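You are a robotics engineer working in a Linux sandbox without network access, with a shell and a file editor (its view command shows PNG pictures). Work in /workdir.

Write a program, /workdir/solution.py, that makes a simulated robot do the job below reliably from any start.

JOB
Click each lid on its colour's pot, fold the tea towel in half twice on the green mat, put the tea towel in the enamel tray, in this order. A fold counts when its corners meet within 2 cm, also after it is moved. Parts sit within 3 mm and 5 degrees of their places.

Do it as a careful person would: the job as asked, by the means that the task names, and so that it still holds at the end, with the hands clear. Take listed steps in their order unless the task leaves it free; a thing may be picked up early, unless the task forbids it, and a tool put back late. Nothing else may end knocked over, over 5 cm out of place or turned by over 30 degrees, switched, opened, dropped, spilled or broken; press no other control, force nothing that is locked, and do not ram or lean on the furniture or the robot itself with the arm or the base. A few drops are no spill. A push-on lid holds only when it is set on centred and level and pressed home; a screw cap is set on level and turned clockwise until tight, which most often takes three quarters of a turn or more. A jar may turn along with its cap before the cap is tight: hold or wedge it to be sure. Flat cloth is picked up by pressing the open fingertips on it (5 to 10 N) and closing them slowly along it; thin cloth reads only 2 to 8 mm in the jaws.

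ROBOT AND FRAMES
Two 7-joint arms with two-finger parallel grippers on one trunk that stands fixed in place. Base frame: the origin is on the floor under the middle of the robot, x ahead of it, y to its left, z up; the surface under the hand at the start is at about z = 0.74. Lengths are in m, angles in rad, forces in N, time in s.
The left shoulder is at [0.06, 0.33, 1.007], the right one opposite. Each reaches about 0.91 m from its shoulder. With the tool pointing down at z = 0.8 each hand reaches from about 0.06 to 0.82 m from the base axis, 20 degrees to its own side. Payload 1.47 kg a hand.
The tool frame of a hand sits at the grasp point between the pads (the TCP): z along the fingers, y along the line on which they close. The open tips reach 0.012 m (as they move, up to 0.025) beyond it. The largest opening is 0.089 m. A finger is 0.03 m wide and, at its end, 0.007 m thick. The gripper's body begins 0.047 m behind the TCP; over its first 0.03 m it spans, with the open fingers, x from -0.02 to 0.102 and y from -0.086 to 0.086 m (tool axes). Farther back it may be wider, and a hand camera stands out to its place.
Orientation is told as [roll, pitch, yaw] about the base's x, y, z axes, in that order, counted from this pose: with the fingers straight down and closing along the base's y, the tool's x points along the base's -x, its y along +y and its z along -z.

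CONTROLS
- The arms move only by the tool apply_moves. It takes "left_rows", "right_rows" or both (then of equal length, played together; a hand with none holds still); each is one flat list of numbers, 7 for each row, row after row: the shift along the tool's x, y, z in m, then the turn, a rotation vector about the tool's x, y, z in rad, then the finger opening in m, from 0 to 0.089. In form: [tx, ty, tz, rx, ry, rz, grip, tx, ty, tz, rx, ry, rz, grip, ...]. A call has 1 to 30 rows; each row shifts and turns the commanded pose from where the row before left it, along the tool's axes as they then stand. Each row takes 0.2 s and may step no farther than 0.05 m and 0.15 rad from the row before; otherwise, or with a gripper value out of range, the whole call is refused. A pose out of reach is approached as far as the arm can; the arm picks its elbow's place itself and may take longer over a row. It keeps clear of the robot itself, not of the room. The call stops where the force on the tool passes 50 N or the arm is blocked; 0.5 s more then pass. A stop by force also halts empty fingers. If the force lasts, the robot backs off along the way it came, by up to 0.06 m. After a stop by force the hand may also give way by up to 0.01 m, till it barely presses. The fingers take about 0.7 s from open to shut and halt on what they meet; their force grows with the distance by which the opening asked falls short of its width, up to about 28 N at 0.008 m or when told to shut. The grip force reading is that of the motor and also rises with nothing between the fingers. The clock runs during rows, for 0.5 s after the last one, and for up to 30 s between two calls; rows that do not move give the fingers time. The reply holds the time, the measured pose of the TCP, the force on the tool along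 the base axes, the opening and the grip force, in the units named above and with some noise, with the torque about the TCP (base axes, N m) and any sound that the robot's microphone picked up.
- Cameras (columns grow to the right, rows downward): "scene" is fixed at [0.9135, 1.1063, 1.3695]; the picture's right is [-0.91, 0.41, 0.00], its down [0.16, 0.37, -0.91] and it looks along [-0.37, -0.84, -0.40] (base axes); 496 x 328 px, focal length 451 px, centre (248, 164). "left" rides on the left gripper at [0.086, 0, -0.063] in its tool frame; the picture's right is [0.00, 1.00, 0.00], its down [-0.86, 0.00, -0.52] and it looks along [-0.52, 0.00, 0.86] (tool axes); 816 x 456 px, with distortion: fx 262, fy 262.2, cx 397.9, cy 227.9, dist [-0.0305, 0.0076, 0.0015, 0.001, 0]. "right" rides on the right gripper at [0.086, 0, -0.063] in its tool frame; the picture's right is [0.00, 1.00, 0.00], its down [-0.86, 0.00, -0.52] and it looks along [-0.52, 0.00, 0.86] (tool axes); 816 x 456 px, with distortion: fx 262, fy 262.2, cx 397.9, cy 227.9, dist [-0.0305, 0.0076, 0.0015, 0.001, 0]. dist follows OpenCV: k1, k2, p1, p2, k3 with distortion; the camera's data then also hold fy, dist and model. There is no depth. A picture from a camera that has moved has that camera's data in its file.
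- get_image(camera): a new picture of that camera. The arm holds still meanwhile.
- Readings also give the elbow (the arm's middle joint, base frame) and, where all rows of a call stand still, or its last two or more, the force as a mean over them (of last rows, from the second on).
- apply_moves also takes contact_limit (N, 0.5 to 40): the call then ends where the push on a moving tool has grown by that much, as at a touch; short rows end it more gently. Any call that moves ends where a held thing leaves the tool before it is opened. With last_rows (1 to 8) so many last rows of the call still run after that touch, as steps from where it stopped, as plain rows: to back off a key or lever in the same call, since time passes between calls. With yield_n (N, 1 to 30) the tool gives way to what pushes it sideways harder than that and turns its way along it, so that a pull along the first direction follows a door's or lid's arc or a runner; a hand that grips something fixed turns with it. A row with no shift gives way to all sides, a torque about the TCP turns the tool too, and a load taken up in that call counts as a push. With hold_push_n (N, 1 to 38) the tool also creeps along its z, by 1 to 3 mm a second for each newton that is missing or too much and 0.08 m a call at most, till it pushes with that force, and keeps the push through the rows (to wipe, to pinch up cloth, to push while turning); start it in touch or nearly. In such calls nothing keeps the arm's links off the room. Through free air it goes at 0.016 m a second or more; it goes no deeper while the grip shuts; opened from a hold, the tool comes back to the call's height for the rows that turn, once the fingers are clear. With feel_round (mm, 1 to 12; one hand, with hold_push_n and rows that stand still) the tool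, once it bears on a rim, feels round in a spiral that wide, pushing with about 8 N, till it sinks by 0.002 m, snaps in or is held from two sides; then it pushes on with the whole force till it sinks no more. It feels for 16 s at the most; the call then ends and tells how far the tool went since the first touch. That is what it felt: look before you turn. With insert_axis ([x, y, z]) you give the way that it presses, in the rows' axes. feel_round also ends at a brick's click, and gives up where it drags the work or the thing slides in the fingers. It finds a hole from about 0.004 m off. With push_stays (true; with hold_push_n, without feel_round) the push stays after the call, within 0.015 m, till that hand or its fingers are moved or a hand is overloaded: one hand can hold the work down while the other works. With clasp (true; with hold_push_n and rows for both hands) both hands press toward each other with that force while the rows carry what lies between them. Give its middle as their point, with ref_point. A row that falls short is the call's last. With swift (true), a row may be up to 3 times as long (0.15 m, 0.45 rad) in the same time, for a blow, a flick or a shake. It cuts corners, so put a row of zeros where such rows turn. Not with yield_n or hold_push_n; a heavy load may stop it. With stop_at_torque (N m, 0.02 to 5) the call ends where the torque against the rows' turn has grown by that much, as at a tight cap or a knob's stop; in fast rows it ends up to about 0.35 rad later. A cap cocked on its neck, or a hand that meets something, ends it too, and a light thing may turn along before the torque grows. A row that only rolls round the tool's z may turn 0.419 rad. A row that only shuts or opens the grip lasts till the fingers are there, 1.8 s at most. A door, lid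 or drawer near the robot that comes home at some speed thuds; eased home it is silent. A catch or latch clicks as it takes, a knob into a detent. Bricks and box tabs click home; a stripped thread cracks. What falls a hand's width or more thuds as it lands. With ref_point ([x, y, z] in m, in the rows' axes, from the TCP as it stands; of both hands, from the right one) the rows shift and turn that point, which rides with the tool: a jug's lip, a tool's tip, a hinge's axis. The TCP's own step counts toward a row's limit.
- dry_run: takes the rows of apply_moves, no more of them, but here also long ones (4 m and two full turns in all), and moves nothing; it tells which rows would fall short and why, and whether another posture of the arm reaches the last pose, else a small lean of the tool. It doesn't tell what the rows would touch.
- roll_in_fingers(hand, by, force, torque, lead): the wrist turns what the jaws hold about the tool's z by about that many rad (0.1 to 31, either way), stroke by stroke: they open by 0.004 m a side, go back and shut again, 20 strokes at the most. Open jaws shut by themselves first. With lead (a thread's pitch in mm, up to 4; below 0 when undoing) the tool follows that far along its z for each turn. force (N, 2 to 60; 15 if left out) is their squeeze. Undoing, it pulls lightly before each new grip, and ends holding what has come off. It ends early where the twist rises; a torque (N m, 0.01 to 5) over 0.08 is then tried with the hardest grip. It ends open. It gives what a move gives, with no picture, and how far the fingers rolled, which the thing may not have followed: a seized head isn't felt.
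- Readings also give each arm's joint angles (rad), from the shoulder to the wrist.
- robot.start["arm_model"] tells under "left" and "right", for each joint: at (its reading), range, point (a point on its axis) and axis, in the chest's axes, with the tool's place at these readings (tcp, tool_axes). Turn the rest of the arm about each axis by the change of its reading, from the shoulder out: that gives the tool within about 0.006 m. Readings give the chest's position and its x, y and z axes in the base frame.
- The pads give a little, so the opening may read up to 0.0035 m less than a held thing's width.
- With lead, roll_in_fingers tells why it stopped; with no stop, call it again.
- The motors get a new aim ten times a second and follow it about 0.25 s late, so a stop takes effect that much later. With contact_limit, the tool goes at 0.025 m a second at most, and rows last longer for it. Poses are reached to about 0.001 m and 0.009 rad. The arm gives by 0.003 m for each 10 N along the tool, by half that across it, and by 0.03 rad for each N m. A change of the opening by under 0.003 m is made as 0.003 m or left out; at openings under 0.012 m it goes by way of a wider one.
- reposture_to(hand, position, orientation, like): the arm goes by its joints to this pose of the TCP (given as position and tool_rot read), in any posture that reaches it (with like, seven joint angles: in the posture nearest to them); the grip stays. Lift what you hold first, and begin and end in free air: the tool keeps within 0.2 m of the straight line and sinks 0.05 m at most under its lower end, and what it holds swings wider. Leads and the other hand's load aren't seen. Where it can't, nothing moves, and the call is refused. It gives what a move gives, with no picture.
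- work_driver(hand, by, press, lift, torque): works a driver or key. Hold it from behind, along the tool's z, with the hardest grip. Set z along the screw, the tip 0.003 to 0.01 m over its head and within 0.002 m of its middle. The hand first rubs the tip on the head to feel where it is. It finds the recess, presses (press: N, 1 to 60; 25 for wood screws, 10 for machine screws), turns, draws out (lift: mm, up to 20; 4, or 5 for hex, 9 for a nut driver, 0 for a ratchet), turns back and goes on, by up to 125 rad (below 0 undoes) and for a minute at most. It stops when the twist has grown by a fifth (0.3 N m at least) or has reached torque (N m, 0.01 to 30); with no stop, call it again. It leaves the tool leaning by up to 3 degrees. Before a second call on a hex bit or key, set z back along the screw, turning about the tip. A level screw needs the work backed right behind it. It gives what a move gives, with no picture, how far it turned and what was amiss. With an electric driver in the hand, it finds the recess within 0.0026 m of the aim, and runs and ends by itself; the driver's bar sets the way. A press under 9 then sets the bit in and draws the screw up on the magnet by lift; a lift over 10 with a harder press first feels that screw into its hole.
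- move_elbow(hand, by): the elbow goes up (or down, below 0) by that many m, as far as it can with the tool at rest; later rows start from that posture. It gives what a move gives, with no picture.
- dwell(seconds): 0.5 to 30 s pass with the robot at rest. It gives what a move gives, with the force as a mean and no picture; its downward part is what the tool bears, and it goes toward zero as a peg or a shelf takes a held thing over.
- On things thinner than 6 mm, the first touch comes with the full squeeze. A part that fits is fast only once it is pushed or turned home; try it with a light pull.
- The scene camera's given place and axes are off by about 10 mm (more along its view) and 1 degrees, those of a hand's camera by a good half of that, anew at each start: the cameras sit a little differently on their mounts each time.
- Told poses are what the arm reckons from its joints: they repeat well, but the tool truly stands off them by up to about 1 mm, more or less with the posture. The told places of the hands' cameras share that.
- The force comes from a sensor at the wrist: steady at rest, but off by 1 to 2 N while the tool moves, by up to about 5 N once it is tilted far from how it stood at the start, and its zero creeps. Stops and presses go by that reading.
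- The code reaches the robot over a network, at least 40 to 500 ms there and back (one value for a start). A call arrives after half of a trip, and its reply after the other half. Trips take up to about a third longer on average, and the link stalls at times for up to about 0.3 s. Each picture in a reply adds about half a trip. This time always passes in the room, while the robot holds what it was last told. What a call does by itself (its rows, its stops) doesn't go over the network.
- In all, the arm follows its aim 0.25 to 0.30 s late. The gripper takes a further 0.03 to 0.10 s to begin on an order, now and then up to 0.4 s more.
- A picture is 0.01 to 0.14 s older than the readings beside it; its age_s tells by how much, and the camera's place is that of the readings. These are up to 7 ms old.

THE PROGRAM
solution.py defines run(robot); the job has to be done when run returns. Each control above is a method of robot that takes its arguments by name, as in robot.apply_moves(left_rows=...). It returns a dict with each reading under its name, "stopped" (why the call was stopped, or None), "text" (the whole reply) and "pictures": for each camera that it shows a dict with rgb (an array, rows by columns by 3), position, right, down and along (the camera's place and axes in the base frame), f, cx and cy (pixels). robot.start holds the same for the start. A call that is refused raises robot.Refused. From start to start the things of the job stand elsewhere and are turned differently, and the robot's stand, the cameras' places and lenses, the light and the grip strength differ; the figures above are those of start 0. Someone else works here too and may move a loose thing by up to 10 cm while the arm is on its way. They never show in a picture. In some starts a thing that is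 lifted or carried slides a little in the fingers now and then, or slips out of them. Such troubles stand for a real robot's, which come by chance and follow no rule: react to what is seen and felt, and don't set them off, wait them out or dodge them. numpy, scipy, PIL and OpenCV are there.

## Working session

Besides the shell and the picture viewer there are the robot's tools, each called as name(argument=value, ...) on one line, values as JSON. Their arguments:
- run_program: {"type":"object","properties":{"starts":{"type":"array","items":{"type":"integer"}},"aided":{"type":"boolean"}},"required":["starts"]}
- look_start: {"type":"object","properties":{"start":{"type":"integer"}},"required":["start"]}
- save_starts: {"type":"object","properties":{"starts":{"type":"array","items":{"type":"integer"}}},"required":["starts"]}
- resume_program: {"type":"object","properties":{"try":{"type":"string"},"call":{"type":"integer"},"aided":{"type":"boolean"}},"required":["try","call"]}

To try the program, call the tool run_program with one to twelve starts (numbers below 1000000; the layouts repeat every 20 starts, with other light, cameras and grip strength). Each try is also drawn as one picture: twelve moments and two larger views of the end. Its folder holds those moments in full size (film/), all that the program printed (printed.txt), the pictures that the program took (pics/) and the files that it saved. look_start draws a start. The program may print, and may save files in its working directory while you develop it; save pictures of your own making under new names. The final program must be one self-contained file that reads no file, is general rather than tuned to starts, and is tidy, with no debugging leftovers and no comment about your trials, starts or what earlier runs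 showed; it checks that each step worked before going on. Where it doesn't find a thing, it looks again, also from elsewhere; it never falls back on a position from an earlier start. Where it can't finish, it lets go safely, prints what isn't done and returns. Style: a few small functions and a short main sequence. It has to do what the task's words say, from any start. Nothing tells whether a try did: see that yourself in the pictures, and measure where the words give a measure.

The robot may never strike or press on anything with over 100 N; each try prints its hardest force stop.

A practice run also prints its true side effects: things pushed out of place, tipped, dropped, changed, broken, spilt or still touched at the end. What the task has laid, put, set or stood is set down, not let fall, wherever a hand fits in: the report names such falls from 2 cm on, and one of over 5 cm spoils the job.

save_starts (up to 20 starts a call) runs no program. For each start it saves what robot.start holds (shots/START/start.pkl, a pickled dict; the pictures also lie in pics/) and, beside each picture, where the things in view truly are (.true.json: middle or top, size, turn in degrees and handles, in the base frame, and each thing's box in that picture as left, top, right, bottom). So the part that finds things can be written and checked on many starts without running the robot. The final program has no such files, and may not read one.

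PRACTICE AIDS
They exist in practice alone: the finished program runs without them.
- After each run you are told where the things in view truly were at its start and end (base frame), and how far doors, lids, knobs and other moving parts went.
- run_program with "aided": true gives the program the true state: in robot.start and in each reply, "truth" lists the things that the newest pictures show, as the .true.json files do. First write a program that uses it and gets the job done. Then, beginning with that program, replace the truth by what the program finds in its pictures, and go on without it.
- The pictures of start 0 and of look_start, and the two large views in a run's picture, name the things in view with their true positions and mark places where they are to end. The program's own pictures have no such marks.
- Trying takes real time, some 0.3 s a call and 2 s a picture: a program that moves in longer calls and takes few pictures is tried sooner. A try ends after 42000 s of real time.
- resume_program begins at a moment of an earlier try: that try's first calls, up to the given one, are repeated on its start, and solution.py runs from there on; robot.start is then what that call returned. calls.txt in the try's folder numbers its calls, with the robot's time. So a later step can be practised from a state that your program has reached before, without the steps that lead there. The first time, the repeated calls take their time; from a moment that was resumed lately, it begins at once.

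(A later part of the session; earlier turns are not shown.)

```bash
cd /workdir; cat dev/wrap.py; cat dev/xmk.sh; cat dev/mk.sh; cat dev/x_base.py; cat dev/e_base.py; cat dev/x1.py
```

```text
# ======== development wrapper
import pickle as _pickle, time as _time
_LOG = open('log.txt', 'w'); LIDLOG = [False]
def log(*a): print(*a, file=_LOG, flush=True)
def _short(v):
    if isinstance(v, np.ndarray): return str(v.round(4).tolist()) if v.size < 13 else '<%s>' % (v.shape,)
    if isinstance(v, (float, np.floating)): return '%.4f' % v
    if isinstance(v, dict): return '{' + ', '.join('%s: %s' % (k, _short(x)) for k, x in v.items()) + '}'
    if isinstance(v, (list, tuple)): return '(' + ', '.join(map(_short, v[:8])) + ')'
    if isinstance(v, (Rig, View)): return type(v).__name__
    return str(v)
def _towel(r):
    T = [x for x in r.get('truth') or [] if x['name'] == 'tea towel']
    if not T: return ''
    C = np.array(T[0]['own_corners'])
    return 'D%s Z%s' % ([int(1e3 * norm(C[i] - C[j])) for i, j in ((0, 3), (1, 2), (0, 1), (2, 3), (0, 2), (1, 3))], [int(round(1e3 * (z - 0.74))) for z in C[:, 2]])
class _Proxy:
    def __init__(s, robot): s._r = robot; s.start = robot.start; s.Refused = robot.Refused; s.n = 0; s.k = 0; s.rig = None
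    def __getattr__(s, name):
        f = getattr(s._r, name)
        def call(**kw):
            t = _time.time(); r = f(**kw); s.k += 1
            if name == 'get_image':
                s.n += 1; _pickle.dump(r, open('shot%03d_%s.pkl' % (s.n, kw['camera']), 'wb'))
                T = [x for x in r.get('truth') or [] if x['name'] == 'tea towel']; extra = ''
                if T:
                    C = np.array(T[0]['own_corners'])
                    extra = '%s open %.2f d %s' % (C.tolist(), T[0]['lies_open'], [int(1e3 * norm(C[i] - C[j])) for i, j in ((0, 3), (1, 2), (0, 1), (2, 3), (0, 2), (1, 3))])
                if LIDLOG[0]: extra = ' '.join('%s t%d' % (x['centre'], x['tilt']) for x in sorted(r.get('truth') or [], key=lambda x: x.get('centre', [0, 0])[1]) if x['name'] in ('pot lid', 'finger paint set'))
                log('  #%d shot%03d_%s' % (s.k, s.n, kw['camera']), extra)
            else:
                hs = [h for h in HANDS if h + '_rows' in kw or kw.get('hand') == h]
                log('  #%d t=%.1f real %.0f' % (s.k, r['time_s'], _time.time() - t), *['%s %s %s F%s gap %.4f %s' % (h[0], r[h + '_position'], np.round(r[h + '_tool_rot'], 2).tolist(), r[h + '_wrist_force'], r[h + '_finger_gap'], r[h + '_gripper_force']) for h in hs],
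                    {k: v for k, v in kw.items() if 'rows' not in k and k != 'swift'} or '', r['stopped'] or '', *[l for l in r['text'].split('\n') if 'heard' in l or 'short' in l or 'felt' in l or 'feel' in l], '' if LIDLOG[0] else _towel(r))
            return r
        return call
def _trace(name):
    f = globals()[name]
    def g(*a, **kw):
        log('>', name, ', '.join(_short(x) for x in a if not isinstance(x, (Rig, View))))
        r = f(*a, **kw)
        log('<', name, _short(r))
        if name == 'true_up': log('mount', a[0].mount['left'].round(4))
        if name == 'calibrate': log('cast', a[0].cast); log('mat', np.r_[a[0].mount['left'], a[0].mount['right'], a[0].mat].round(4))
        return r
    globals()[name] = g
for _n in TRACE: _trace(_n)
_run = run
def run(robot):
    try: _run(_Proxy(robot))
    except Unfinished as e: log('UNFINISHED', e)
    except Exception:
        import traceback; log(traceback.format_exc()); raise
#!/bin/bash
cd /workdir; cat dev/x_base.py $1 > /tmp/x_main.py; dev/mk.sh /tmp/x_main.py "$2"
#!/bin/bash
# usage: mk.sh main.py "traced names"
cd /workdir; { cat src/[0-6]_*.py; cat $1; echo "TRACE = '$2'.split()"; cat dev/wrap.py; } > solution.py; python3 -m pyflakes solution.py 2>/dev/null; python3 -c "import ast;ast.parse(open('/workdir/solution.py').read())"
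import re as _re, os as _os
def boot(robot, rundir):
    L = open('/workdir/runs/%s/log.txt' % rundir).read(); x = np.array(_re.findall(r'\nmat \[([^\]]*)\]', L)[-1].split(), float)
    rig = Rig(robot); rig.mount = {'left': x[:6], 'right': x[6:12]}; rig.mat = x[12:14]
    m = _re.findall(r"\ncast .*?\[(.*?)\].*?\[(.*?)\]", L)
    rig.cast = dict(zip(HANDS, [np.array(c.split(','), float) for c in m[-1]])) if m else {'left': np.array([0.04, -0.02]), 'right': np.array([0.0, 0.0])}
    for h in HANDS: rig.grip[h] = 0 if rig.gap(h) < 0.013 else rig.gap(h)
    return rig
def corners(rig, tag, hand='right'):
    T = [x for x in rig.last.get('truth') or [] if x['name'] == 'tea towel']
    if T:
        C = np.array(T[0]['own_corners']); p = rig.pose(hand)
        log('C', tag, np.round(1e3 * (C - [p[0], p[1], 0.74])).astype(int).tolist(), 'max', int(1e3 * max(norm(a - b) for a in C for b in C)))
def variant(n):
    for k in range(n):
        try: _os.mkdir('/workdir/dev/lock/%d' % k); return k
        except FileExistsError: pass
    return n - 1
def wait(rig, hand, n=5):
    rig.play({hand: [[0] * 6 + [rig.grip[hand]]] * n})
def true_corners(rig):
    return np.array([x for x in rig.last['truth'] if x['name'] == 'tea towel'][0]['own_corners'])
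def narrow(rig, hand, start, end, force, bias=np.zeros(2), n=8):
    pose = rig.pose(hand)
    gaps = np.r_[[start] * 3, np.linspace(start, end, n + 1)[1:], end]
    path = np.c_[np.outer(gaps / 2, bias), -0.0115 * (gaps / 0.085) ** 3] @ tool_axes(pose[3], pose[4:])
    path[1::2, 0] += 0.0002
    rig.grip[hand] = end
    rig.play({hand: np.c_[np.diff(path, axis=0), np.zeros((len(gaps) - 1, 3)), gaps[1:]]}, hold_push_n=force)
def square_up(rig, hand, tip, inward, depth, ends, floor=TABLE, force=4):
    yaw = yaw_closing_along(hand, heading(across(inward)), tip)
    come_down(rig, {hand: touching(hand, tip + (depth - 0.015) * inward, floor + 0.018, yaw)}, 0.085)
    gap = 0.085
    for end in ends:
        narrow(rig, hand, gap, end, force, n=max(2, int((gap - end) / 0.005))); gap = end; corners(rig, 'narrowed %.3f' % end, hand)
    rig.go({hand: [rig.pose(hand) + [0, 0, 0.002, 0, 0, 0], rig.pose(hand) + [0, 0, 0.05, 0, 0, 0]]}, grip=gap + 0.008)
    corners(rig, 'squared', hand)
def slide(rig, hand, xy, yaw, shift, floor=TABLE, force=4, opening=0.06):
    come_down(rig, {hand: touching(hand, xy, floor + 0.03, yaw)}, opening)
    pose = rig.pose(hand); n = int(norm(shift) / 0.003) + 1
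    step = np.r_[shift / n, 0] @ tool_axes(pose[3], pose[4:])
    rig.play({hand: [[0.0002 * (-1) ** k, 0, 0, 0, 0, 0, opening] for k in range(4)] + [[*step, 0, 0, 0, opening]] * n}, hold_push_n=force)
    corners(rig, 'slid', hand)
    rig.go({hand: [rig.pose(hand) + [0, 0, 0.05, 0, 0, 0]]}); corners(rig, 'lifted', hand)
def fence(rig, hand, edge, inward, ends, floor=TABLE, force=5):
    """edge: point on the protruding end; the outer finger lands on it, the inner one stays."""
    yaw = yaw_closing_along(hand, heading(inward), edge)
    come_down(rig, {hand: touching(hand, edge + (0.0425 + 0.004) * inward, floor + 0.021, yaw)}, 0.085)
    gap = 0.085
    for end in ends:
        narrow(rig, hand, gap, end, force, bias=-inward, n=max(2, int((gap - end) / 0.005))); gap = end; corners(rig, 'fence %.3f' % end, hand)
    rig.go({hand: [rig.pose(hand) + [0, 0, 0.05, 0, 0, 0]]}, step=0.02)
    corners(rig, 'fenced', hand)
def park(rig, hand):
    rig.go({hand: [at(hand, (0.35, 0.47 * SIDE[hand]), 1.05, SIDE[hand] * PI)]}, swift=True)
def sweep(rig, hand, outward, gaps, force):
    """Pressed finger move; the finger on the outward side moves, the other stays."""
    pose, gaps = rig.pose(hand), np.asarray(gaps, float)
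    real = np.maximum(gaps, 0.005)
    path = np.c_[np.outer(real / 2, outward), -0.0115 * (real / 0.085) ** 3] @ tool_axes(pose[3], pose[4:])
    path[1::2, 0] += 0.0002
    rig.grip[hand] = gaps[-1]
    rig.play({hand: np.c_[np.diff(path, axis=0), np.zeros((len(gaps) - 1, 3)), gaps[1:]]}, hold_push_n=force)
def grab_end(rig, hand, edge, outward, floor, depth=0.06, force=7):
    opening = depth + 0.008
    yaw = yaw_closing_along(hand, heading(outward), edge)
    come_down(rig, {hand: touching(hand, edge + (opening / 2 - depth) * outward, floor + 0.029, yaw)}, opening)
    sweep(rig, hand, outward, [opening] * 4 + list(np.linspace(opening, 0.014, 11)[1:]) + [0] * 4, force)
    return yaw
def drop_end(rig, hand, outward, opening=0.075, force=6):
    sweep(rig, hand, outward, [0] * 4 + list(np.linspace(0.014, opening, 10)) + [opening], force)
    corners(rig, 'stroked', hand)
    rig.go({hand: [rig.pose(hand) + [0, 0, 0.04, 0, 0, 0]]})
def pair(centre, way, span, z, leans):
    """way: heading of the strip; left takes the near side"""
    side = across(towards(way)); out = {}
    for hand, lean in zip(HANDS, leans):
        s = SIDE[hand] * side
        out[hand] = at(hand, centre + s * (span / 2 - 0.015), z + 0.015 * np.sin(lean), way - PI / 2 - (PI if hand == 'right' else 0), -s * lean)
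    return out
def both(rig, *poses, **kw):
    return rig.go({h: [p[h] for p in poses] for h in HANDS}, **kw)
def close_pressed(rig, hands, start, end, force, settle=3):
    n = max(2, int(round((start - end) / 0.005)))
    gaps = np.r_[[start] * settle, np.linspace(start, end, n + 1)[1:], end]
    rig.grip.update(dict.fromkeys(hands, end))
    rig.play(dict.fromkeys(hands, [[0.0002 * (-1) ** k, 0, 0, 0, 0, 0, g] for k, g in enumerate(gaps)]), hold_push_n=force)
def lengths(rig, tag, d):
    C = true_corners(rig)[[0, 3, 2, 1]]; T = [x for x in rig.last['truth'] if x['name'] == 'tea towel'][0]
    log('L', tag, 'along', np.round(-1e3 * (C[:, :2] - C[0, :2]) @ d).tolist(), 'side', np.round(1e3 * (C[:, :2] - C[0, :2]) @ across(d)).tolist(), 'z', np.round(1e3 * (C[:, 2] - 0.74)).tolist(),
        'max', int(1e3 * max(norm(a - b) for a in C for b in C)), 'top', T['top_z'], 'c0', C[0, :2])
def jog(rig, hand, stop, d, travel, floor=TABLE, tilt=0.08, force=5, hold=0.015):
    opening = travel + hold
    pose = touching(hand, stop + d * opening / 2, floor + 0.032, yaw_closing_along(hand, heading(d), stop))
    pose[4:] += tilt * d; pose[:2] -= 0.024 * tilt * d
    come_down(rig, {hand: pose}, opening)
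    sweep(rig, hand, d, [opening] * 5 + list(np.linspace(opening, hold, int(travel / 0.004) + 2)[1:]) + [hold] * 2, force); lengths(rig, 'jogged', d); rig.view(hand)
    rig.go({hand: [rig.pose(hand) + [0, 0, 0.05, 0, 0, 0]]}); lengths(rig, 'lifted', d)
def push_end(rig, hand, start, d, travels, floor, force=4):
    yaw = yaw_closing_along(hand, heading(d), start)
    come_down(rig, {hand: touching(hand, start - 0.007 * d, floor + 0.028, yaw)}, 0.0)
    pose = rig.pose(hand); axes = tool_axes(pose[3], pose[4:])
    for k, travel in enumerate(travels):
        n = int(travel / 0.003) + 1; step = np.r_[d * travel / n, 0] @ axes
        rig.play({hand: [[0.0002 * (-1) ** j, 0, 0, 0, 0, 0, 0] for j in range(4 if k == 0 else 0)] + [[*step, 0, 0, 0, 0]] * n}, hold_push_n=force)
        lengths(rig, 'pushed', d); rig.view(hand)
    rig.go({hand: [rig.nudged(hand, *(-0.004 * d), 0.003), rig.nudged(hand, *(-0.004 * d), 0.05)]}); lengths(rig, 'off', d)
def tips_at(point, yaw, lean):
    return np.r_[point - 0.024 * tool_axes(yaw, lean)[:, 2], yaw, lean]
def hung(rig, tag, d, hand='left'):
    C = true_corners(rig)[[0, 3, 2, 1]]; p = rig.pose(hand)
    log('H', tag, 'below', np.round(1e3 * (p[2] - C[:, 2])).tolist(), 'ahead', np.round(1e3 * (C[:, :2] - p[:2]) @ d).tolist(), 'side', np.round(1e3 * (C[:, :2] - p[:2]) @ across(d)).tolist(), 'max', int(1e3 * max(norm(a - b) for a in C for b in C)))
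    return p[2] - C[:, 2]
def hold_at(hand, origin, d, floor, yaw, lean=np.zeros(2)):
    return lambda s, h: at(hand, origin + s * d, floor + h, yaw, lean)
def knock(rig, hand, P, d, h1, back, tag, verbose=False, look=True):
    rig.go({hand: [P(-0.085, h1 + 0.035)]}, step=0.04)
    rig.go({hand: [P(-0.075, h1 + 0.02), P(0.0, h1 - 0.012), P(0.03, h1)]}, step=0.02); hung(rig, tag + ' trail', d, hand)
    if verbose: rig.view(hand)
    rig.go({hand: [P(0.03 - back, h1)]}, step=0.012); hung(rig, tag + ' back', d, hand)
    rig.go({hand: [P(0.03 - back, h1 - 0.022)]}, step=0.012); lengths(rig, tag + ' touch', d)
    rig.go({hand: [P(0.03 - back + 0.03, 0.155), P(0.03 - back + 0.09, 0.1)]}, step=0.025); lengths(rig, tag + ' mid', d); hung(rig, tag + ' mid', d, hand)
    if look: rig.view(hand)
    C = true_corners(rig); return max(norm(a - b) for a in C for b in C)
def spread_now(rig):
    C = true_corners(rig); return max(norm(a - b) for a in C for b in C)
def knock2(rig, P, d, h1, back, tag):
    both(rig, P(-0.07, h1 + 0.03), step=0.04)
    both(rig, P(-0.065, h1 + 0.016), P(0.0, h1 - 0.012), P(0.03, h1), step=0.02); hung(rig, tag + ' trail', d); lengths(rig, tag + ' trail', d)
    both(rig, P(0.03 - back, h1), step=0.012); hung(rig, tag + ' back', d)
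    both(rig, P(0.03 - back, h1 - 0.022), step=0.012); lengths(rig, tag + ' touch', d)
    both(rig, P(0.03 - back + 0.025, 0.155), P(0.03 - back + 0.08, 0.1), step=0.025); lengths(rig, tag + ' mid', d); hung(rig, tag + ' mid', d)
    rig.view('left'); return spread_now(rig)
def along_now(rig, origin, d):
    return (true_corners(rig)[[0, 3, 2, 1], :2] - origin) @ d
def land(rig, P, origin, d, tag, start=-0.07, rounds=1):
    def go(*way, step): rig.go({'left': [P(*w) for w in way]}, step=step)
    go((start, 0.255), step=0.045); wait(rig, 'left', 1); Ls = hung(rig, tag + ' hang', d); lengths(rig, tag + ' hang', d)
    if Ls.max() > 0.25: return False
    k = Ls[:2].min() - 0.218
    go((start + 0.005, 0.236 + k), (start + 0.1, 0.19 + k), (0.16, 0.11 + k), step=0.025); lengths(rig, tag + ' flat', d); hung(rig, tag + ' flat', d); rig.view('left')
    s = 0.16; A = along_now(rig, origin, d); b = A[0]; s -= A[3] - b - 0.005
    for _ in range(rounds):
        go((b + 0.07, 0.165 + k), (b + 0.005, 0.205 + k), step=0.025); lengths(rig, tag + ' up', d)
        go((b - 0.025, 0.207 + k), step=0.015); lengths(rig, tag + ' back', d); hung(rig, tag + ' back', d)
        go((b - 0.005, 0.183 + k), (b + 0.045, 0.145 + k), (s, 0.11 + k), step=0.02); lengths(rig, tag + ' mid', d); hung(rig, tag + ' mid', d); rig.view('left')
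    go((s + 0.018, 0.07 + k), (s + 0.028, 0.042), step=0.02); lengths(rig, tag + ' down', d); hung(rig, tag + ' down', d); rig.view('left')
    return True
def state(rig, tag, d, hand='left'):
    C = true_corners(rig)[[0, 3, 2, 1]]; p = rig.pose(hand); r = lambda v: np.round(1e3 * v).astype(int).tolist()
    log('L', tag, 'back', r((p[:2] - C[:, :2]) @ d), 'side', r((C[:, :2] - p[:2]) @ across(d)), 'below', r(p[2] - C[:, 2]), 'max', int(1e3 * max(norm(a - b) for a in C for b in C)), 'gap', rig.gap(hand), rig.last[hand + '_gripper_force'])
    return p[2] - C[:, 2]
def land2(rig, P, origin, d, tag, how, hand='left', look=True):
    def go(*way, step): rig.go({hand: [P(*w) for w in way]}, step=step)
    go((-0.06, 0.262), step=0.045); wait(rig, hand, 1); Ls = state(rig, tag + ' hang', d, hand)
    if Ls.max() > 0.258: return None
    L = Ls[0]; k = L - 0.229; reach = 0.118 + (Ls[3] - 0.195 - k)
    if how == 'flat':
        go((-0.055, L + 0.015), (0.03, L - 0.03), (0.15, 0.12 + k), step=0.025); state(rig, tag + ' flat', d, hand)
        if look: rig.view(hand)
        A = along_now(rig, origin, d); b = A[0]; s = 0.15 - (A[3] - A[:2].mean() - 0.004)
        go((b + 0.07, 0.176 + k), (b + 0.005, 0.218 + k), step=0.025); state(rig, tag + ' up', d, hand)
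        go((b + 0.012, 0.19 + k), (b + 0.045, 0.156 + k), (s, 0.12 + k), step=0.02)
    else:
        go((-0.055, L + 0.015), (0.0, L - 0.022), step=0.02); state(rig, tag + ' trail', d, hand)
        A = along_now(rig, origin, d); b = A[:2].mean(); s = b + reach + 0.004
        go((b + 0.02, L - 0.02), (b + 0.025, 0.19 + k), step=0.012); state(rig, tag + ' touch', d, hand)
        go((b + 0.05, 0.156 + k), (s, 0.12 + k), step=0.02)
    state(rig, tag + ' MID', d, hand)
    if look: rig.view(hand)
    return s, k
def land3(rig, P, origin, d, tag, how):
    def go(*way, step): both(rig, *[P(*w) for w in way], step=step)
    go((-0.05, 0.245), step=0.045); Ls = state(rig, tag + ' hang', d)
    if Ls.max() > 0.25: return None
    L = Ls[0] - 0.003; k = L - 0.229; reach = 0.118 + (Ls[3] - 0.003 - 0.195 - k)
    if how == 'flat':
        go((-0.045, L + 0.012), (0.03, L - 0.03), (0.15, 0.12 + k), step=0.025); state(rig, tag + ' flat', d); rig.view('left')
        A = along_now(rig, origin, d); b = A[:2].mean(); s = 0.15 - (A[3] - b - 0.004)
        go((b + 0.07, 0.176 + k), (b + 0.008, 0.216 + k), step=0.025); state(rig, tag + ' up', d)
        go((b + 0.014, 0.19 + k), (b + 0.045, 0.156 + k), (s, 0.12 + k), step=0.02)
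    else:
        go((-0.045, L + 0.012), (0.0, L - 0.022), step=0.02); state(rig, tag + ' trail', d)
        A = along_now(rig, origin, d); b = A[:2].mean(); s = b + reach + 0.004
        go((b + 0.01, L - 0.014), (b + 0.016, 0.19 + k), step=0.012); state(rig, tag + ' touch', d)
        go((b + 0.05, 0.156 + k), (s, 0.12 + k), step=0.02)
    state(rig, tag + ' MID', d); rig.view('left')
    return s, k
def rel(rig, tag, d, hand='left'):
    C = true_corners(rig)[[0, 3, 2, 1]]; r = lambda v: np.round(1e3 * v).astype(int).tolist(); m = C.mean(0)
    log('L', tag, 'along', r((m - C)[:, :2] @ d), 'side', r((C - m)[:, :2] @ across(d)), 'z', r(C[:, 2] - 0.74), 'max', int(1e3 * max(norm(a - b) for a in C for b in C)), 'at', r(m[:2]), 'gap', rig.gap(hand), rig.last[hand + '_gripper_force'])
def carry_p(rig, K, Y=np.array([0, 1.0]), Z=np.zeros(2)):
    def go(*way, step): rig.go({'left': [at('left', (x, y), TABLE + h, PI, Z) for x, y, h in way]}, step=step)
    go((K[0], K[1], 0.06), (K[0], K[1] + 0.04, 0.13), step=0.03); rel(rig, 'lift', Y); rig.view('left')
    go((K[0], K[1] + 0.1, 0.2), (0.48, K[1] + 0.2, 0.25), (0.5, 0.36, 0.25), step=0.045); rel(rig, 'hang', Y); rig.view('left')
    F = 0.013
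    go((0.5, 0.36, F + 0.19), (0.5, 0.34, F + 0.16), (0.5, 0.27, F + 0.1), (0.5, 0.215, F + 0.068), step=0.025); rel(rig, 'trail', Y); rig.view('left')
    go((0.5, 0.22, F + 0.052), (0.5, 0.245, F + 0.034), (0.5, 0.228, F + 0.033), step=0.012); rel(rig, 'down', Y); rig.view('left')
    sweep(rig, 'left', -Y, [0] * 3 + list(np.linspace(0.016, 0.072, 11)) + [0.072], 5); rel(rig, 'widened', Y); rig.view('left')
    rig.go({'left': [rig.pose('left') + [0, 0, 0.04, 0, 0, 0]]}); rel(rig, 'OFF', Y)
    rig.go({'left': [camera_over((0.47, 0.22), 0.25, PI)]}, grip=OPEN, swift=True); rig.view('left')
X, Y = np.array([1.0, 0]), np.array([0, 1.0])
def C4(rig): return np.array([x for x in rig.last['truth'] if x['name'] == 'tea towel'][0]['own_corners'])
def mm(v): return np.round(1e3 * np.asarray(v)).astype(int).tolist()
def worst(rig):
    C = C4(rig); return max(norm(a - b) for a in C for b in C)
def rel(rig, tag):
    C = C4(rig); m = C.mean(0)
    log('L', tag, 'x', mm((C - m)[:, 0]), 'y', mm((C - m)[:, 1]), 'z', mm(C[:, 2] - 0.74), 'max', mm(worst(rig)), 'at', mm(m[:2]), 'gaps', [float(rig.gap(h)) for h in HANDS])
def scoop(xy, height, yaw, way, lean, gap=0.005):
    tips = np.r_[xy, TABLE + height] + gap / 2 * np.r_[way * np.cos(lean), np.sin(lean)]
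    return np.r_[tips - (0.024 - 0.0115 * (gap / 0.085) ** 3) * tool_axes(yaw, way * lean)[:, 2], yaw, way * lean]
def follow(rig, hand, poses, gaps):
    rig.grip[hand] = gaps[-1]
    return rig.play({hand: [row(a, b, gap) for a, b, gap in zip([rig.pose(hand)] + poses, poses, gaps)]})
def clamp(rig, hand, xy, height, yaw, way, lean, opening):
    gaps = np.linspace(opening, 0.013, 8)[1:]
    follow(rig, hand, [scoop(xy, height, yaw, way, lean, g) for g in [*gaps, 0.005, 0.005]], [*gaps, 0, 0])
def table_edge(view, mat):
    cells = grid(mat - [0.2, MAT_HALF[1] + 0.1], mat + [0.2, -MAT_HALF[1] - 0.006], 0.001)
    wood = view.read(colour_masks(view)['wood'], cells, TABLE) > 0.5
    return np.median([cells[0, line.argmax(), 1] for line in wood if line[-1] and not line[0]]) - 0.002
def packet_end(rig, near, yaw=-PI / 2, hand='right'):
    rig.go({hand: [rig.nudged(hand, z=max(0, 0.82 - rig.pose(hand)[2])), camera_over(near, 0.24, yaw)]}, swift=True, grip=0.085)
    view = rig.view(hand)
    outline = towel_outline(view, near + [0, 0.06], np.array([0.2, 0.24]), TABLE + 0.003, rig.mat)
    along = long_axis(outline); t = outline @ across(along); s = outline @ along
    t = t[s < s.min() + 0.1]
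    middle = along * s.mean() + across(along) * np.mean(np.percentile(t, [8, 92]))
    return exit_point(outline, middle, -along), along, view
def slide(rig, hand, start, yaw, end, turn):
    first, last = [touching(hand, xy, TABLE + 0.03, a) for xy, a in ((start, yaw), (end, yaw + turn))]
    come_down(rig, {hand: first}, 0.085)
    path = np.linspace(first, last, int(max(norm(end - start) / 0.01, abs(turn) / 0.05)) + 2)
    rows = [[0.0002 * (-1) ** k, 0, 0, 0, 0, 0, 0.085] for k in range(4)] + [row(a, b, 0.085) for a, b in zip(path, path[1:])]
    rig.play({hand: rows}, hold_push_n=4)
def to_edge(rig, near):
    edge = None
    for k in range(4):
        end, along, view = packet_end(rig, near); rel(rig, 'look')
        if k == 1 or edge is None: edge = table_edge(view, rig.mat) if k else rig.mat[1] - 0.35
        aim = np.array([max(rig.mat[0] - 0.15, 0.38), edge - OVER]); turn = PI / 2 - heading(along)
        log('L end', mm(end), 'turn', round(turn, 3), 'edge', edge)
        if abs(end[1] - aim[1]) < 0.004 and abs(turn) < 0.08: break
        slide(rig, 'right', end + 0.085 * along, heading(along) - PI, aim + 0.085 * Y, turn); near = aim + 0.04 * Y
    return end, edge
def edge_grip(rig, x, edge, lean=0.75):
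    P = lambda s, h, g=0.08, l=lean: scoop([x, edge + s], h, -PI, Y, l, g)
    rig.go({'right': [P(-0.05, 0.07)]}, swift=True, grip=0.08)
    rig.go({'right': [P(-0.04, -0.028), P(-0.006, -0.028)]}, step=0.03); rel(rig, 'under'); rig.view('right')
    rig.go({'right': [P(-0.005, 0.004)]}, step=0.012); rel(rig, 'up'); rig.view('right')
    clamp(rig, 'right', [x, edge - 0.004], 0.007, -PI, Y, lean, 0.08); rel(rig, 'CLAMPED'); rig.view('right')
    rig.go({'right': [P(0.015, 0.08, 0.005, 0.6), P(0.09, 0.19, 0.005, 0.2), P(0.15, 0.25, 0.005, 0)]}, step=0.04); rel(rig, 'hang'); rig.view('right')
def hand_over(rig, apart, lean=0.6):
    spot = np.array([max(rig.mat[0] - 0.18, 0.4), min(-0.1, rig.mat[1] + 0.15)])
    R = lambda s, h, l, g=0.005: scoop(spot + s * X, h, -1.5 * PI, X, l, g)
    L = lambda s, h, a, g=0.07: scoop(spot + s * X + a * Y, h, 1.5 * PI, X, lean, g)
    rig.go({'right': [R(0.22, 0.24, 0.1)]}); rel(rig, 'hang2')
    rig.go({'right': [R(0.2, 0.2, 0.1), R(0.03, 0.06, lean), R(0, 0.045, lean)]}, step=0.035); rel(rig, 'laid'); rig.view('right')
    rig.go({'left': [L(-0.06, 0.12, 0.25), L(-0.04, 0.015, 0.15)]}, swift=True, grip=0.07); rig.view('left')
    for a in np.arange(apart, 0.15, 0.01):
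        path = [rig.pose('left'), L(-0.04, 0.012, a), L(0.005, 0.012, a), L(0, 0.045, a), L(0, 0.045, a, 0.005)]
        r = rig.robot.dry_run(left_rows=np.ravel([row(p, q, 0.07) for p, q in zip(path, path[1:])]).tolist()); log('L dry', round(a, 3), r['text'][:200].replace('\n', ' '))
        if 'other arm' not in r['text']: break
    rig.go({'left': path[1:3]}, step=0.03); rel(rig, 'left under'); rig.view('left')
    rig.go({'left': path[3:4]}, step=0.015); rel(rig, 'left up'); rig.view('left')
    clamp(rig, 'left', spot + a * Y, 0.045, 1.5 * PI, X, lean, 0.07); rel(rig, 'BOTH'); rig.view('left')
    rig.fingers(['right'], [0.03]); rig.go({'right': [R(-0.04, 0.09, lean) - [0, 0.02, 0, 0, 0, 0]]})
    rig.go({'right': [at('right', (0.35, -0.47), 1.05, -PI)]}, swift=True); rel(rig, 'given'); rig.view('left')
    rig.go({'left': [scoop(spot + s * X + a * Y, h, 1.5 * PI, X, l) for s, h, l in ((0.02, 0.1, 0.5), (0.09, 0.2, 0.2), (0.13, 0.27, 0))]}, step=0.04); rel(rig, 'left hang'); rig.view('left')
def into_tray(rig, tray, off):
    P = lambda s, h, l, g=0.005: scoop(tray + s * Y + off * X, h + 0.013, PI, -Y, l, g)
    rig.go({'left': [P(-0.11, 0.255, 0)]}); rel(rig, 'over'); rig.view('left')
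    rig.go({'left': [P(-0.105, 0.205, 0), P(-0.06, 0.16, 0.1), P(0.06, 0.04, 0.35)]}, step=0.03); rel(rig, 'in'); rig.view('left')
    rig.go({'left': [P(0.085, 0.012, 0.35)]}, step=0.012); rel(rig, 'down'); rig.view('left')
    rig.fingers(['left'], [0.02]); rig.go({'left': [P(0.125, 0.014, 0.1, 0.02), P(0.125, 0.06, 0, 0.02)]}, step=0.012); rel(rig, 'OFF')
    look_down(rig, tray + [0.02, 0.03], 0.25, PI)
OVER = 0.026
def run(robot):
    rig = boot(robot, '017_start17'); rig.grip = dict.fromkeys(HANDS, 0.028)
    rig.go({h: [rig.nudged(h, z=0.03)] for h in HANDS}); park(rig, 'left'); rel(rig, 'start')
    end, edge = to_edge(rig, C4(rig).mean(0)[:2] + [0.075, 0.04])
    edge_grip(rig, end[0] + 0.03, edge)
    if not rig.holds('right'): return
    hand_over(rig, 0.05)
    if rig.holds('left'): into_tray(rig, rig.mat + [0.05, 0.49], 0.03)
```

```bash
cd /workdir; cat src/0_head.py src/1_arms.py
```

```text
"""Clicks the lids on their pots, folds the tea towel twice on the mat and lays it in the tray."""
from collections import namedtuple

import cv2
import numpy as np
from numpy.linalg import norm
from scipy.optimize import least_squares, linear_sum_assignment
from scipy.spatial.transform import Rotation as Rot

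PI = np.pi
TABLE = 0.74
MAT_HALF = np.array([0.25, 0.32])
SIDE = {'left': 1, 'right': -1}
HANDS = tuple(SIDE)
OPEN = 0.089


class Unfinished(Exception):
    """A step that could not be done."""


def unit(v):
    v = np.asarray(v, float)
    return v / np.maximum(norm(v, axis=-1, keepdims=True), 1e-9)


def heading(v):
    return np.arctan2(v[1], v[0])


def towards(angle):
    return np.array([np.cos(angle), np.sin(angle)])


def across(v):
    return np.array([-v[1], v[0]])


def bell(error, width):
    return np.exp(-(error / width) ** 2)


# ---------------------------------------------------------------- arms
# A pose is [x, y, z, yaw, lean x, lean y]; the lean swings the fingertips out from straight down.

def tool_axes(yaw, lean):
    turn = Rot.from_rotvec([lean[1], -lean[0], 0]) * Rot.from_rotvec([0, 0, yaw])
    return turn.as_matrix() @ np.diag([-1.0, 1.0, -1.0])


def from_shoulder(hand, xy):
    return np.asarray(xy[:2]) - [0.06, 0.33 * SIDE[hand]]


def needed_lean(hand, xy, z, way=None):
    """The least lean, outward or else along the line 'way', with which the hand reaches this point."""
    out = from_shoulder(hand, xy)
    way = unit(out) if way is None or abs(way @ unit(out)) < 0.4 else way * np.sign(way @ out)
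    for lean in np.arange(0, 1.5, 0.02):
        axis = np.r_[way * np.sin(lean), -np.cos(lean)]
        wrist = np.r_[out, z - 1.007] - 0.247 * axis
        if np.hypot(norm(np.cross(wrist, axis)) - 0.076, wrist @ axis) < 0.635:
            break
    return way * lean


def at(hand, xy, z, yaw, lean=None):
    """The pose whose fingertips stand where those of an upright tool at (xy, z) would."""
    lean = needed_lean(hand, xy, z) if lean is None else lean
    return np.r_[np.r_[xy[:2], z] - 0.024 * (tool_axes(yaw, lean)[:, 2] + [0, 0, 1]), yaw, lean]


def touching(hand, xy, z, yaw, onward=(0, 0)):
    """Like 'at', but with both fingertips level and their lowest edges on the spot, even farther onward."""
    lean = needed_lean(hand, xy + onward, z, towards(yaw))
    edge = 0.015 * lean / max(norm(lean), 0.1)
    return at(hand, xy + edge, z + 0.015 * np.sin(norm(lean)), yaw, lean)


def camera_over(xy, height, yaw, tip=0.35):
    """The pose that puts the hand's camera that high above a point of the table."""
    lean = -towards(yaw) * tip
    return np.r_[np.r_[xy, TABLE + height] - tool_axes(yaw, lean) @ [0.086, 0, -0.063], yaw, lean]


def yaw_closing_along(hand, angle, xy, later_turn=0.0):
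    """The yaw that closes the jaws along this angle and leaves the wrist most room."""
    easiest = heading(from_shoulder(hand, xy)) / 2 + SIDE[hand] * PI - later_turn / 2
    return easiest + (angle - easiest) % PI - PI / 2


def row(a, b, grip):
    first, second = tool_axes(a[3], a[4:]), tool_axes(b[3], b[4:])
    return [*(first.T @ (b[:3] - a[:3])), *Rot.from_matrix(first.T @ second).as_rotvec(), grip]


class Rig:
    """The robot, its latest readings and what is known of the cameras and the mat."""

    def __init__(self, robot):
        self.robot, self.last = robot, robot.start
        self.grip = {hand: OPEN for hand in HANDS}
        self.mount = {hand: np.zeros(6) for hand in HANDS}
        self.cast = {hand: np.zeros(2) for hand in HANDS}
        self.mat = None
        self.snaps = 0          # how many the microphone has picked up
        self.free_edge = -1     # the towel's edge that was laid down first: -1 near, 1 far

    def pose(self, hand):
        turn = Rot.from_euler('xyz', self.last[hand + '_tool_rot'])
        place, along = self.last[hand + '_position'], turn.apply([0, 0, -1])
        lean = unit(along[:2]) * np.arctan2(norm(along[:2]), -along[2])
        yaw = heading((Rot.from_rotvec([-lean[1], lean[0], 0]) * turn).apply([1, 0, 0]))
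        wrist = heading(from_shoulder(hand, place)) + SIDE[hand] * (PI + self.last[hand + '_joint angles'][6])
        return np.r_[place, yaw + 2 * PI * np.round((wrist - yaw) / (2 * PI)), lean]

    def nudged(self, hand, x=0.0, y=0.0, z=0.0):
        """The pose that has the fingertips so far from where they are."""
        pose = self.pose(hand)
        place = pose[:3] + 0.024 * (tool_axes(pose[3], pose[4:])[:, 2] + [0, 0, 1]) + [x, y, z]
        return at(hand, place, place[2], pose[3])

    def gap(self, hand):
        return self.last[hand + '_finger_gap']

    def holds(self, *hands):
        return all(self.grip[hand] < 0.01 and 0.0004 < self.gap(hand) < 0.018 for hand in hands)

    def play(self, rows, **options):
        """Plays rows for one or both hands; tells whether all of them ran."""
        for k in range(0, max(map(len, rows.values())), 30):
            flat = {hand + '_rows': np.ravel(rows[hand][k:k + 30]).tolist() for hand in rows}
            self.last = self.robot.apply_moves(**flat, **options)
            self.snaps += 'snap' in self.last['text'].partition('heard:')[2]
            if self.last['stopped'] or 'out of reach' in self.last['text']:
                return False
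        return True

    def go(self, ways, grip=None, step=0.048, swift=False, **options):
        """Moves hands through poses ({hand: [pose, ...]}), in step with each other."""
        turn = 0.138
        if swift:
            step, turn, options = 0.12, 0.38, dict(options, swift=True)
        if grip is not None:
            self.grip.update(dict.fromkeys(ways, grip))
        paths = {hand: [self.pose(hand)] for hand in ways}
        for aims in zip(*ways.values()):
            legs = [aim - paths[hand][-1] for hand, aim in zip(ways, aims)]
            count = int(max(max(norm(leg[:3]) / step, norm(leg[3:]) / turn) for leg in legs)) + 1
            for hand, aim in zip(ways, aims):
                paths[hand] += list(np.linspace(paths[hand][-1], aim, count + 1)[1:])
        rows = {hand: [row(a, b, self.grip[hand]) for a, b in zip(path, path[1:])] for hand, path in paths.items()}
        return self.play(rows, **options)

    def fingers(self, hands, gaps):
        self.grip.update(dict.fromkeys(hands, gaps[-1]))
        return self.play({hand: [[0] * 6 + [gap] for gap in gaps] for hand in hands})

    def view(self, hand):
        return View(self.robot.get_image(camera=hand)['pictures'][hand], self.mount[hand], self.cast[hand])
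```

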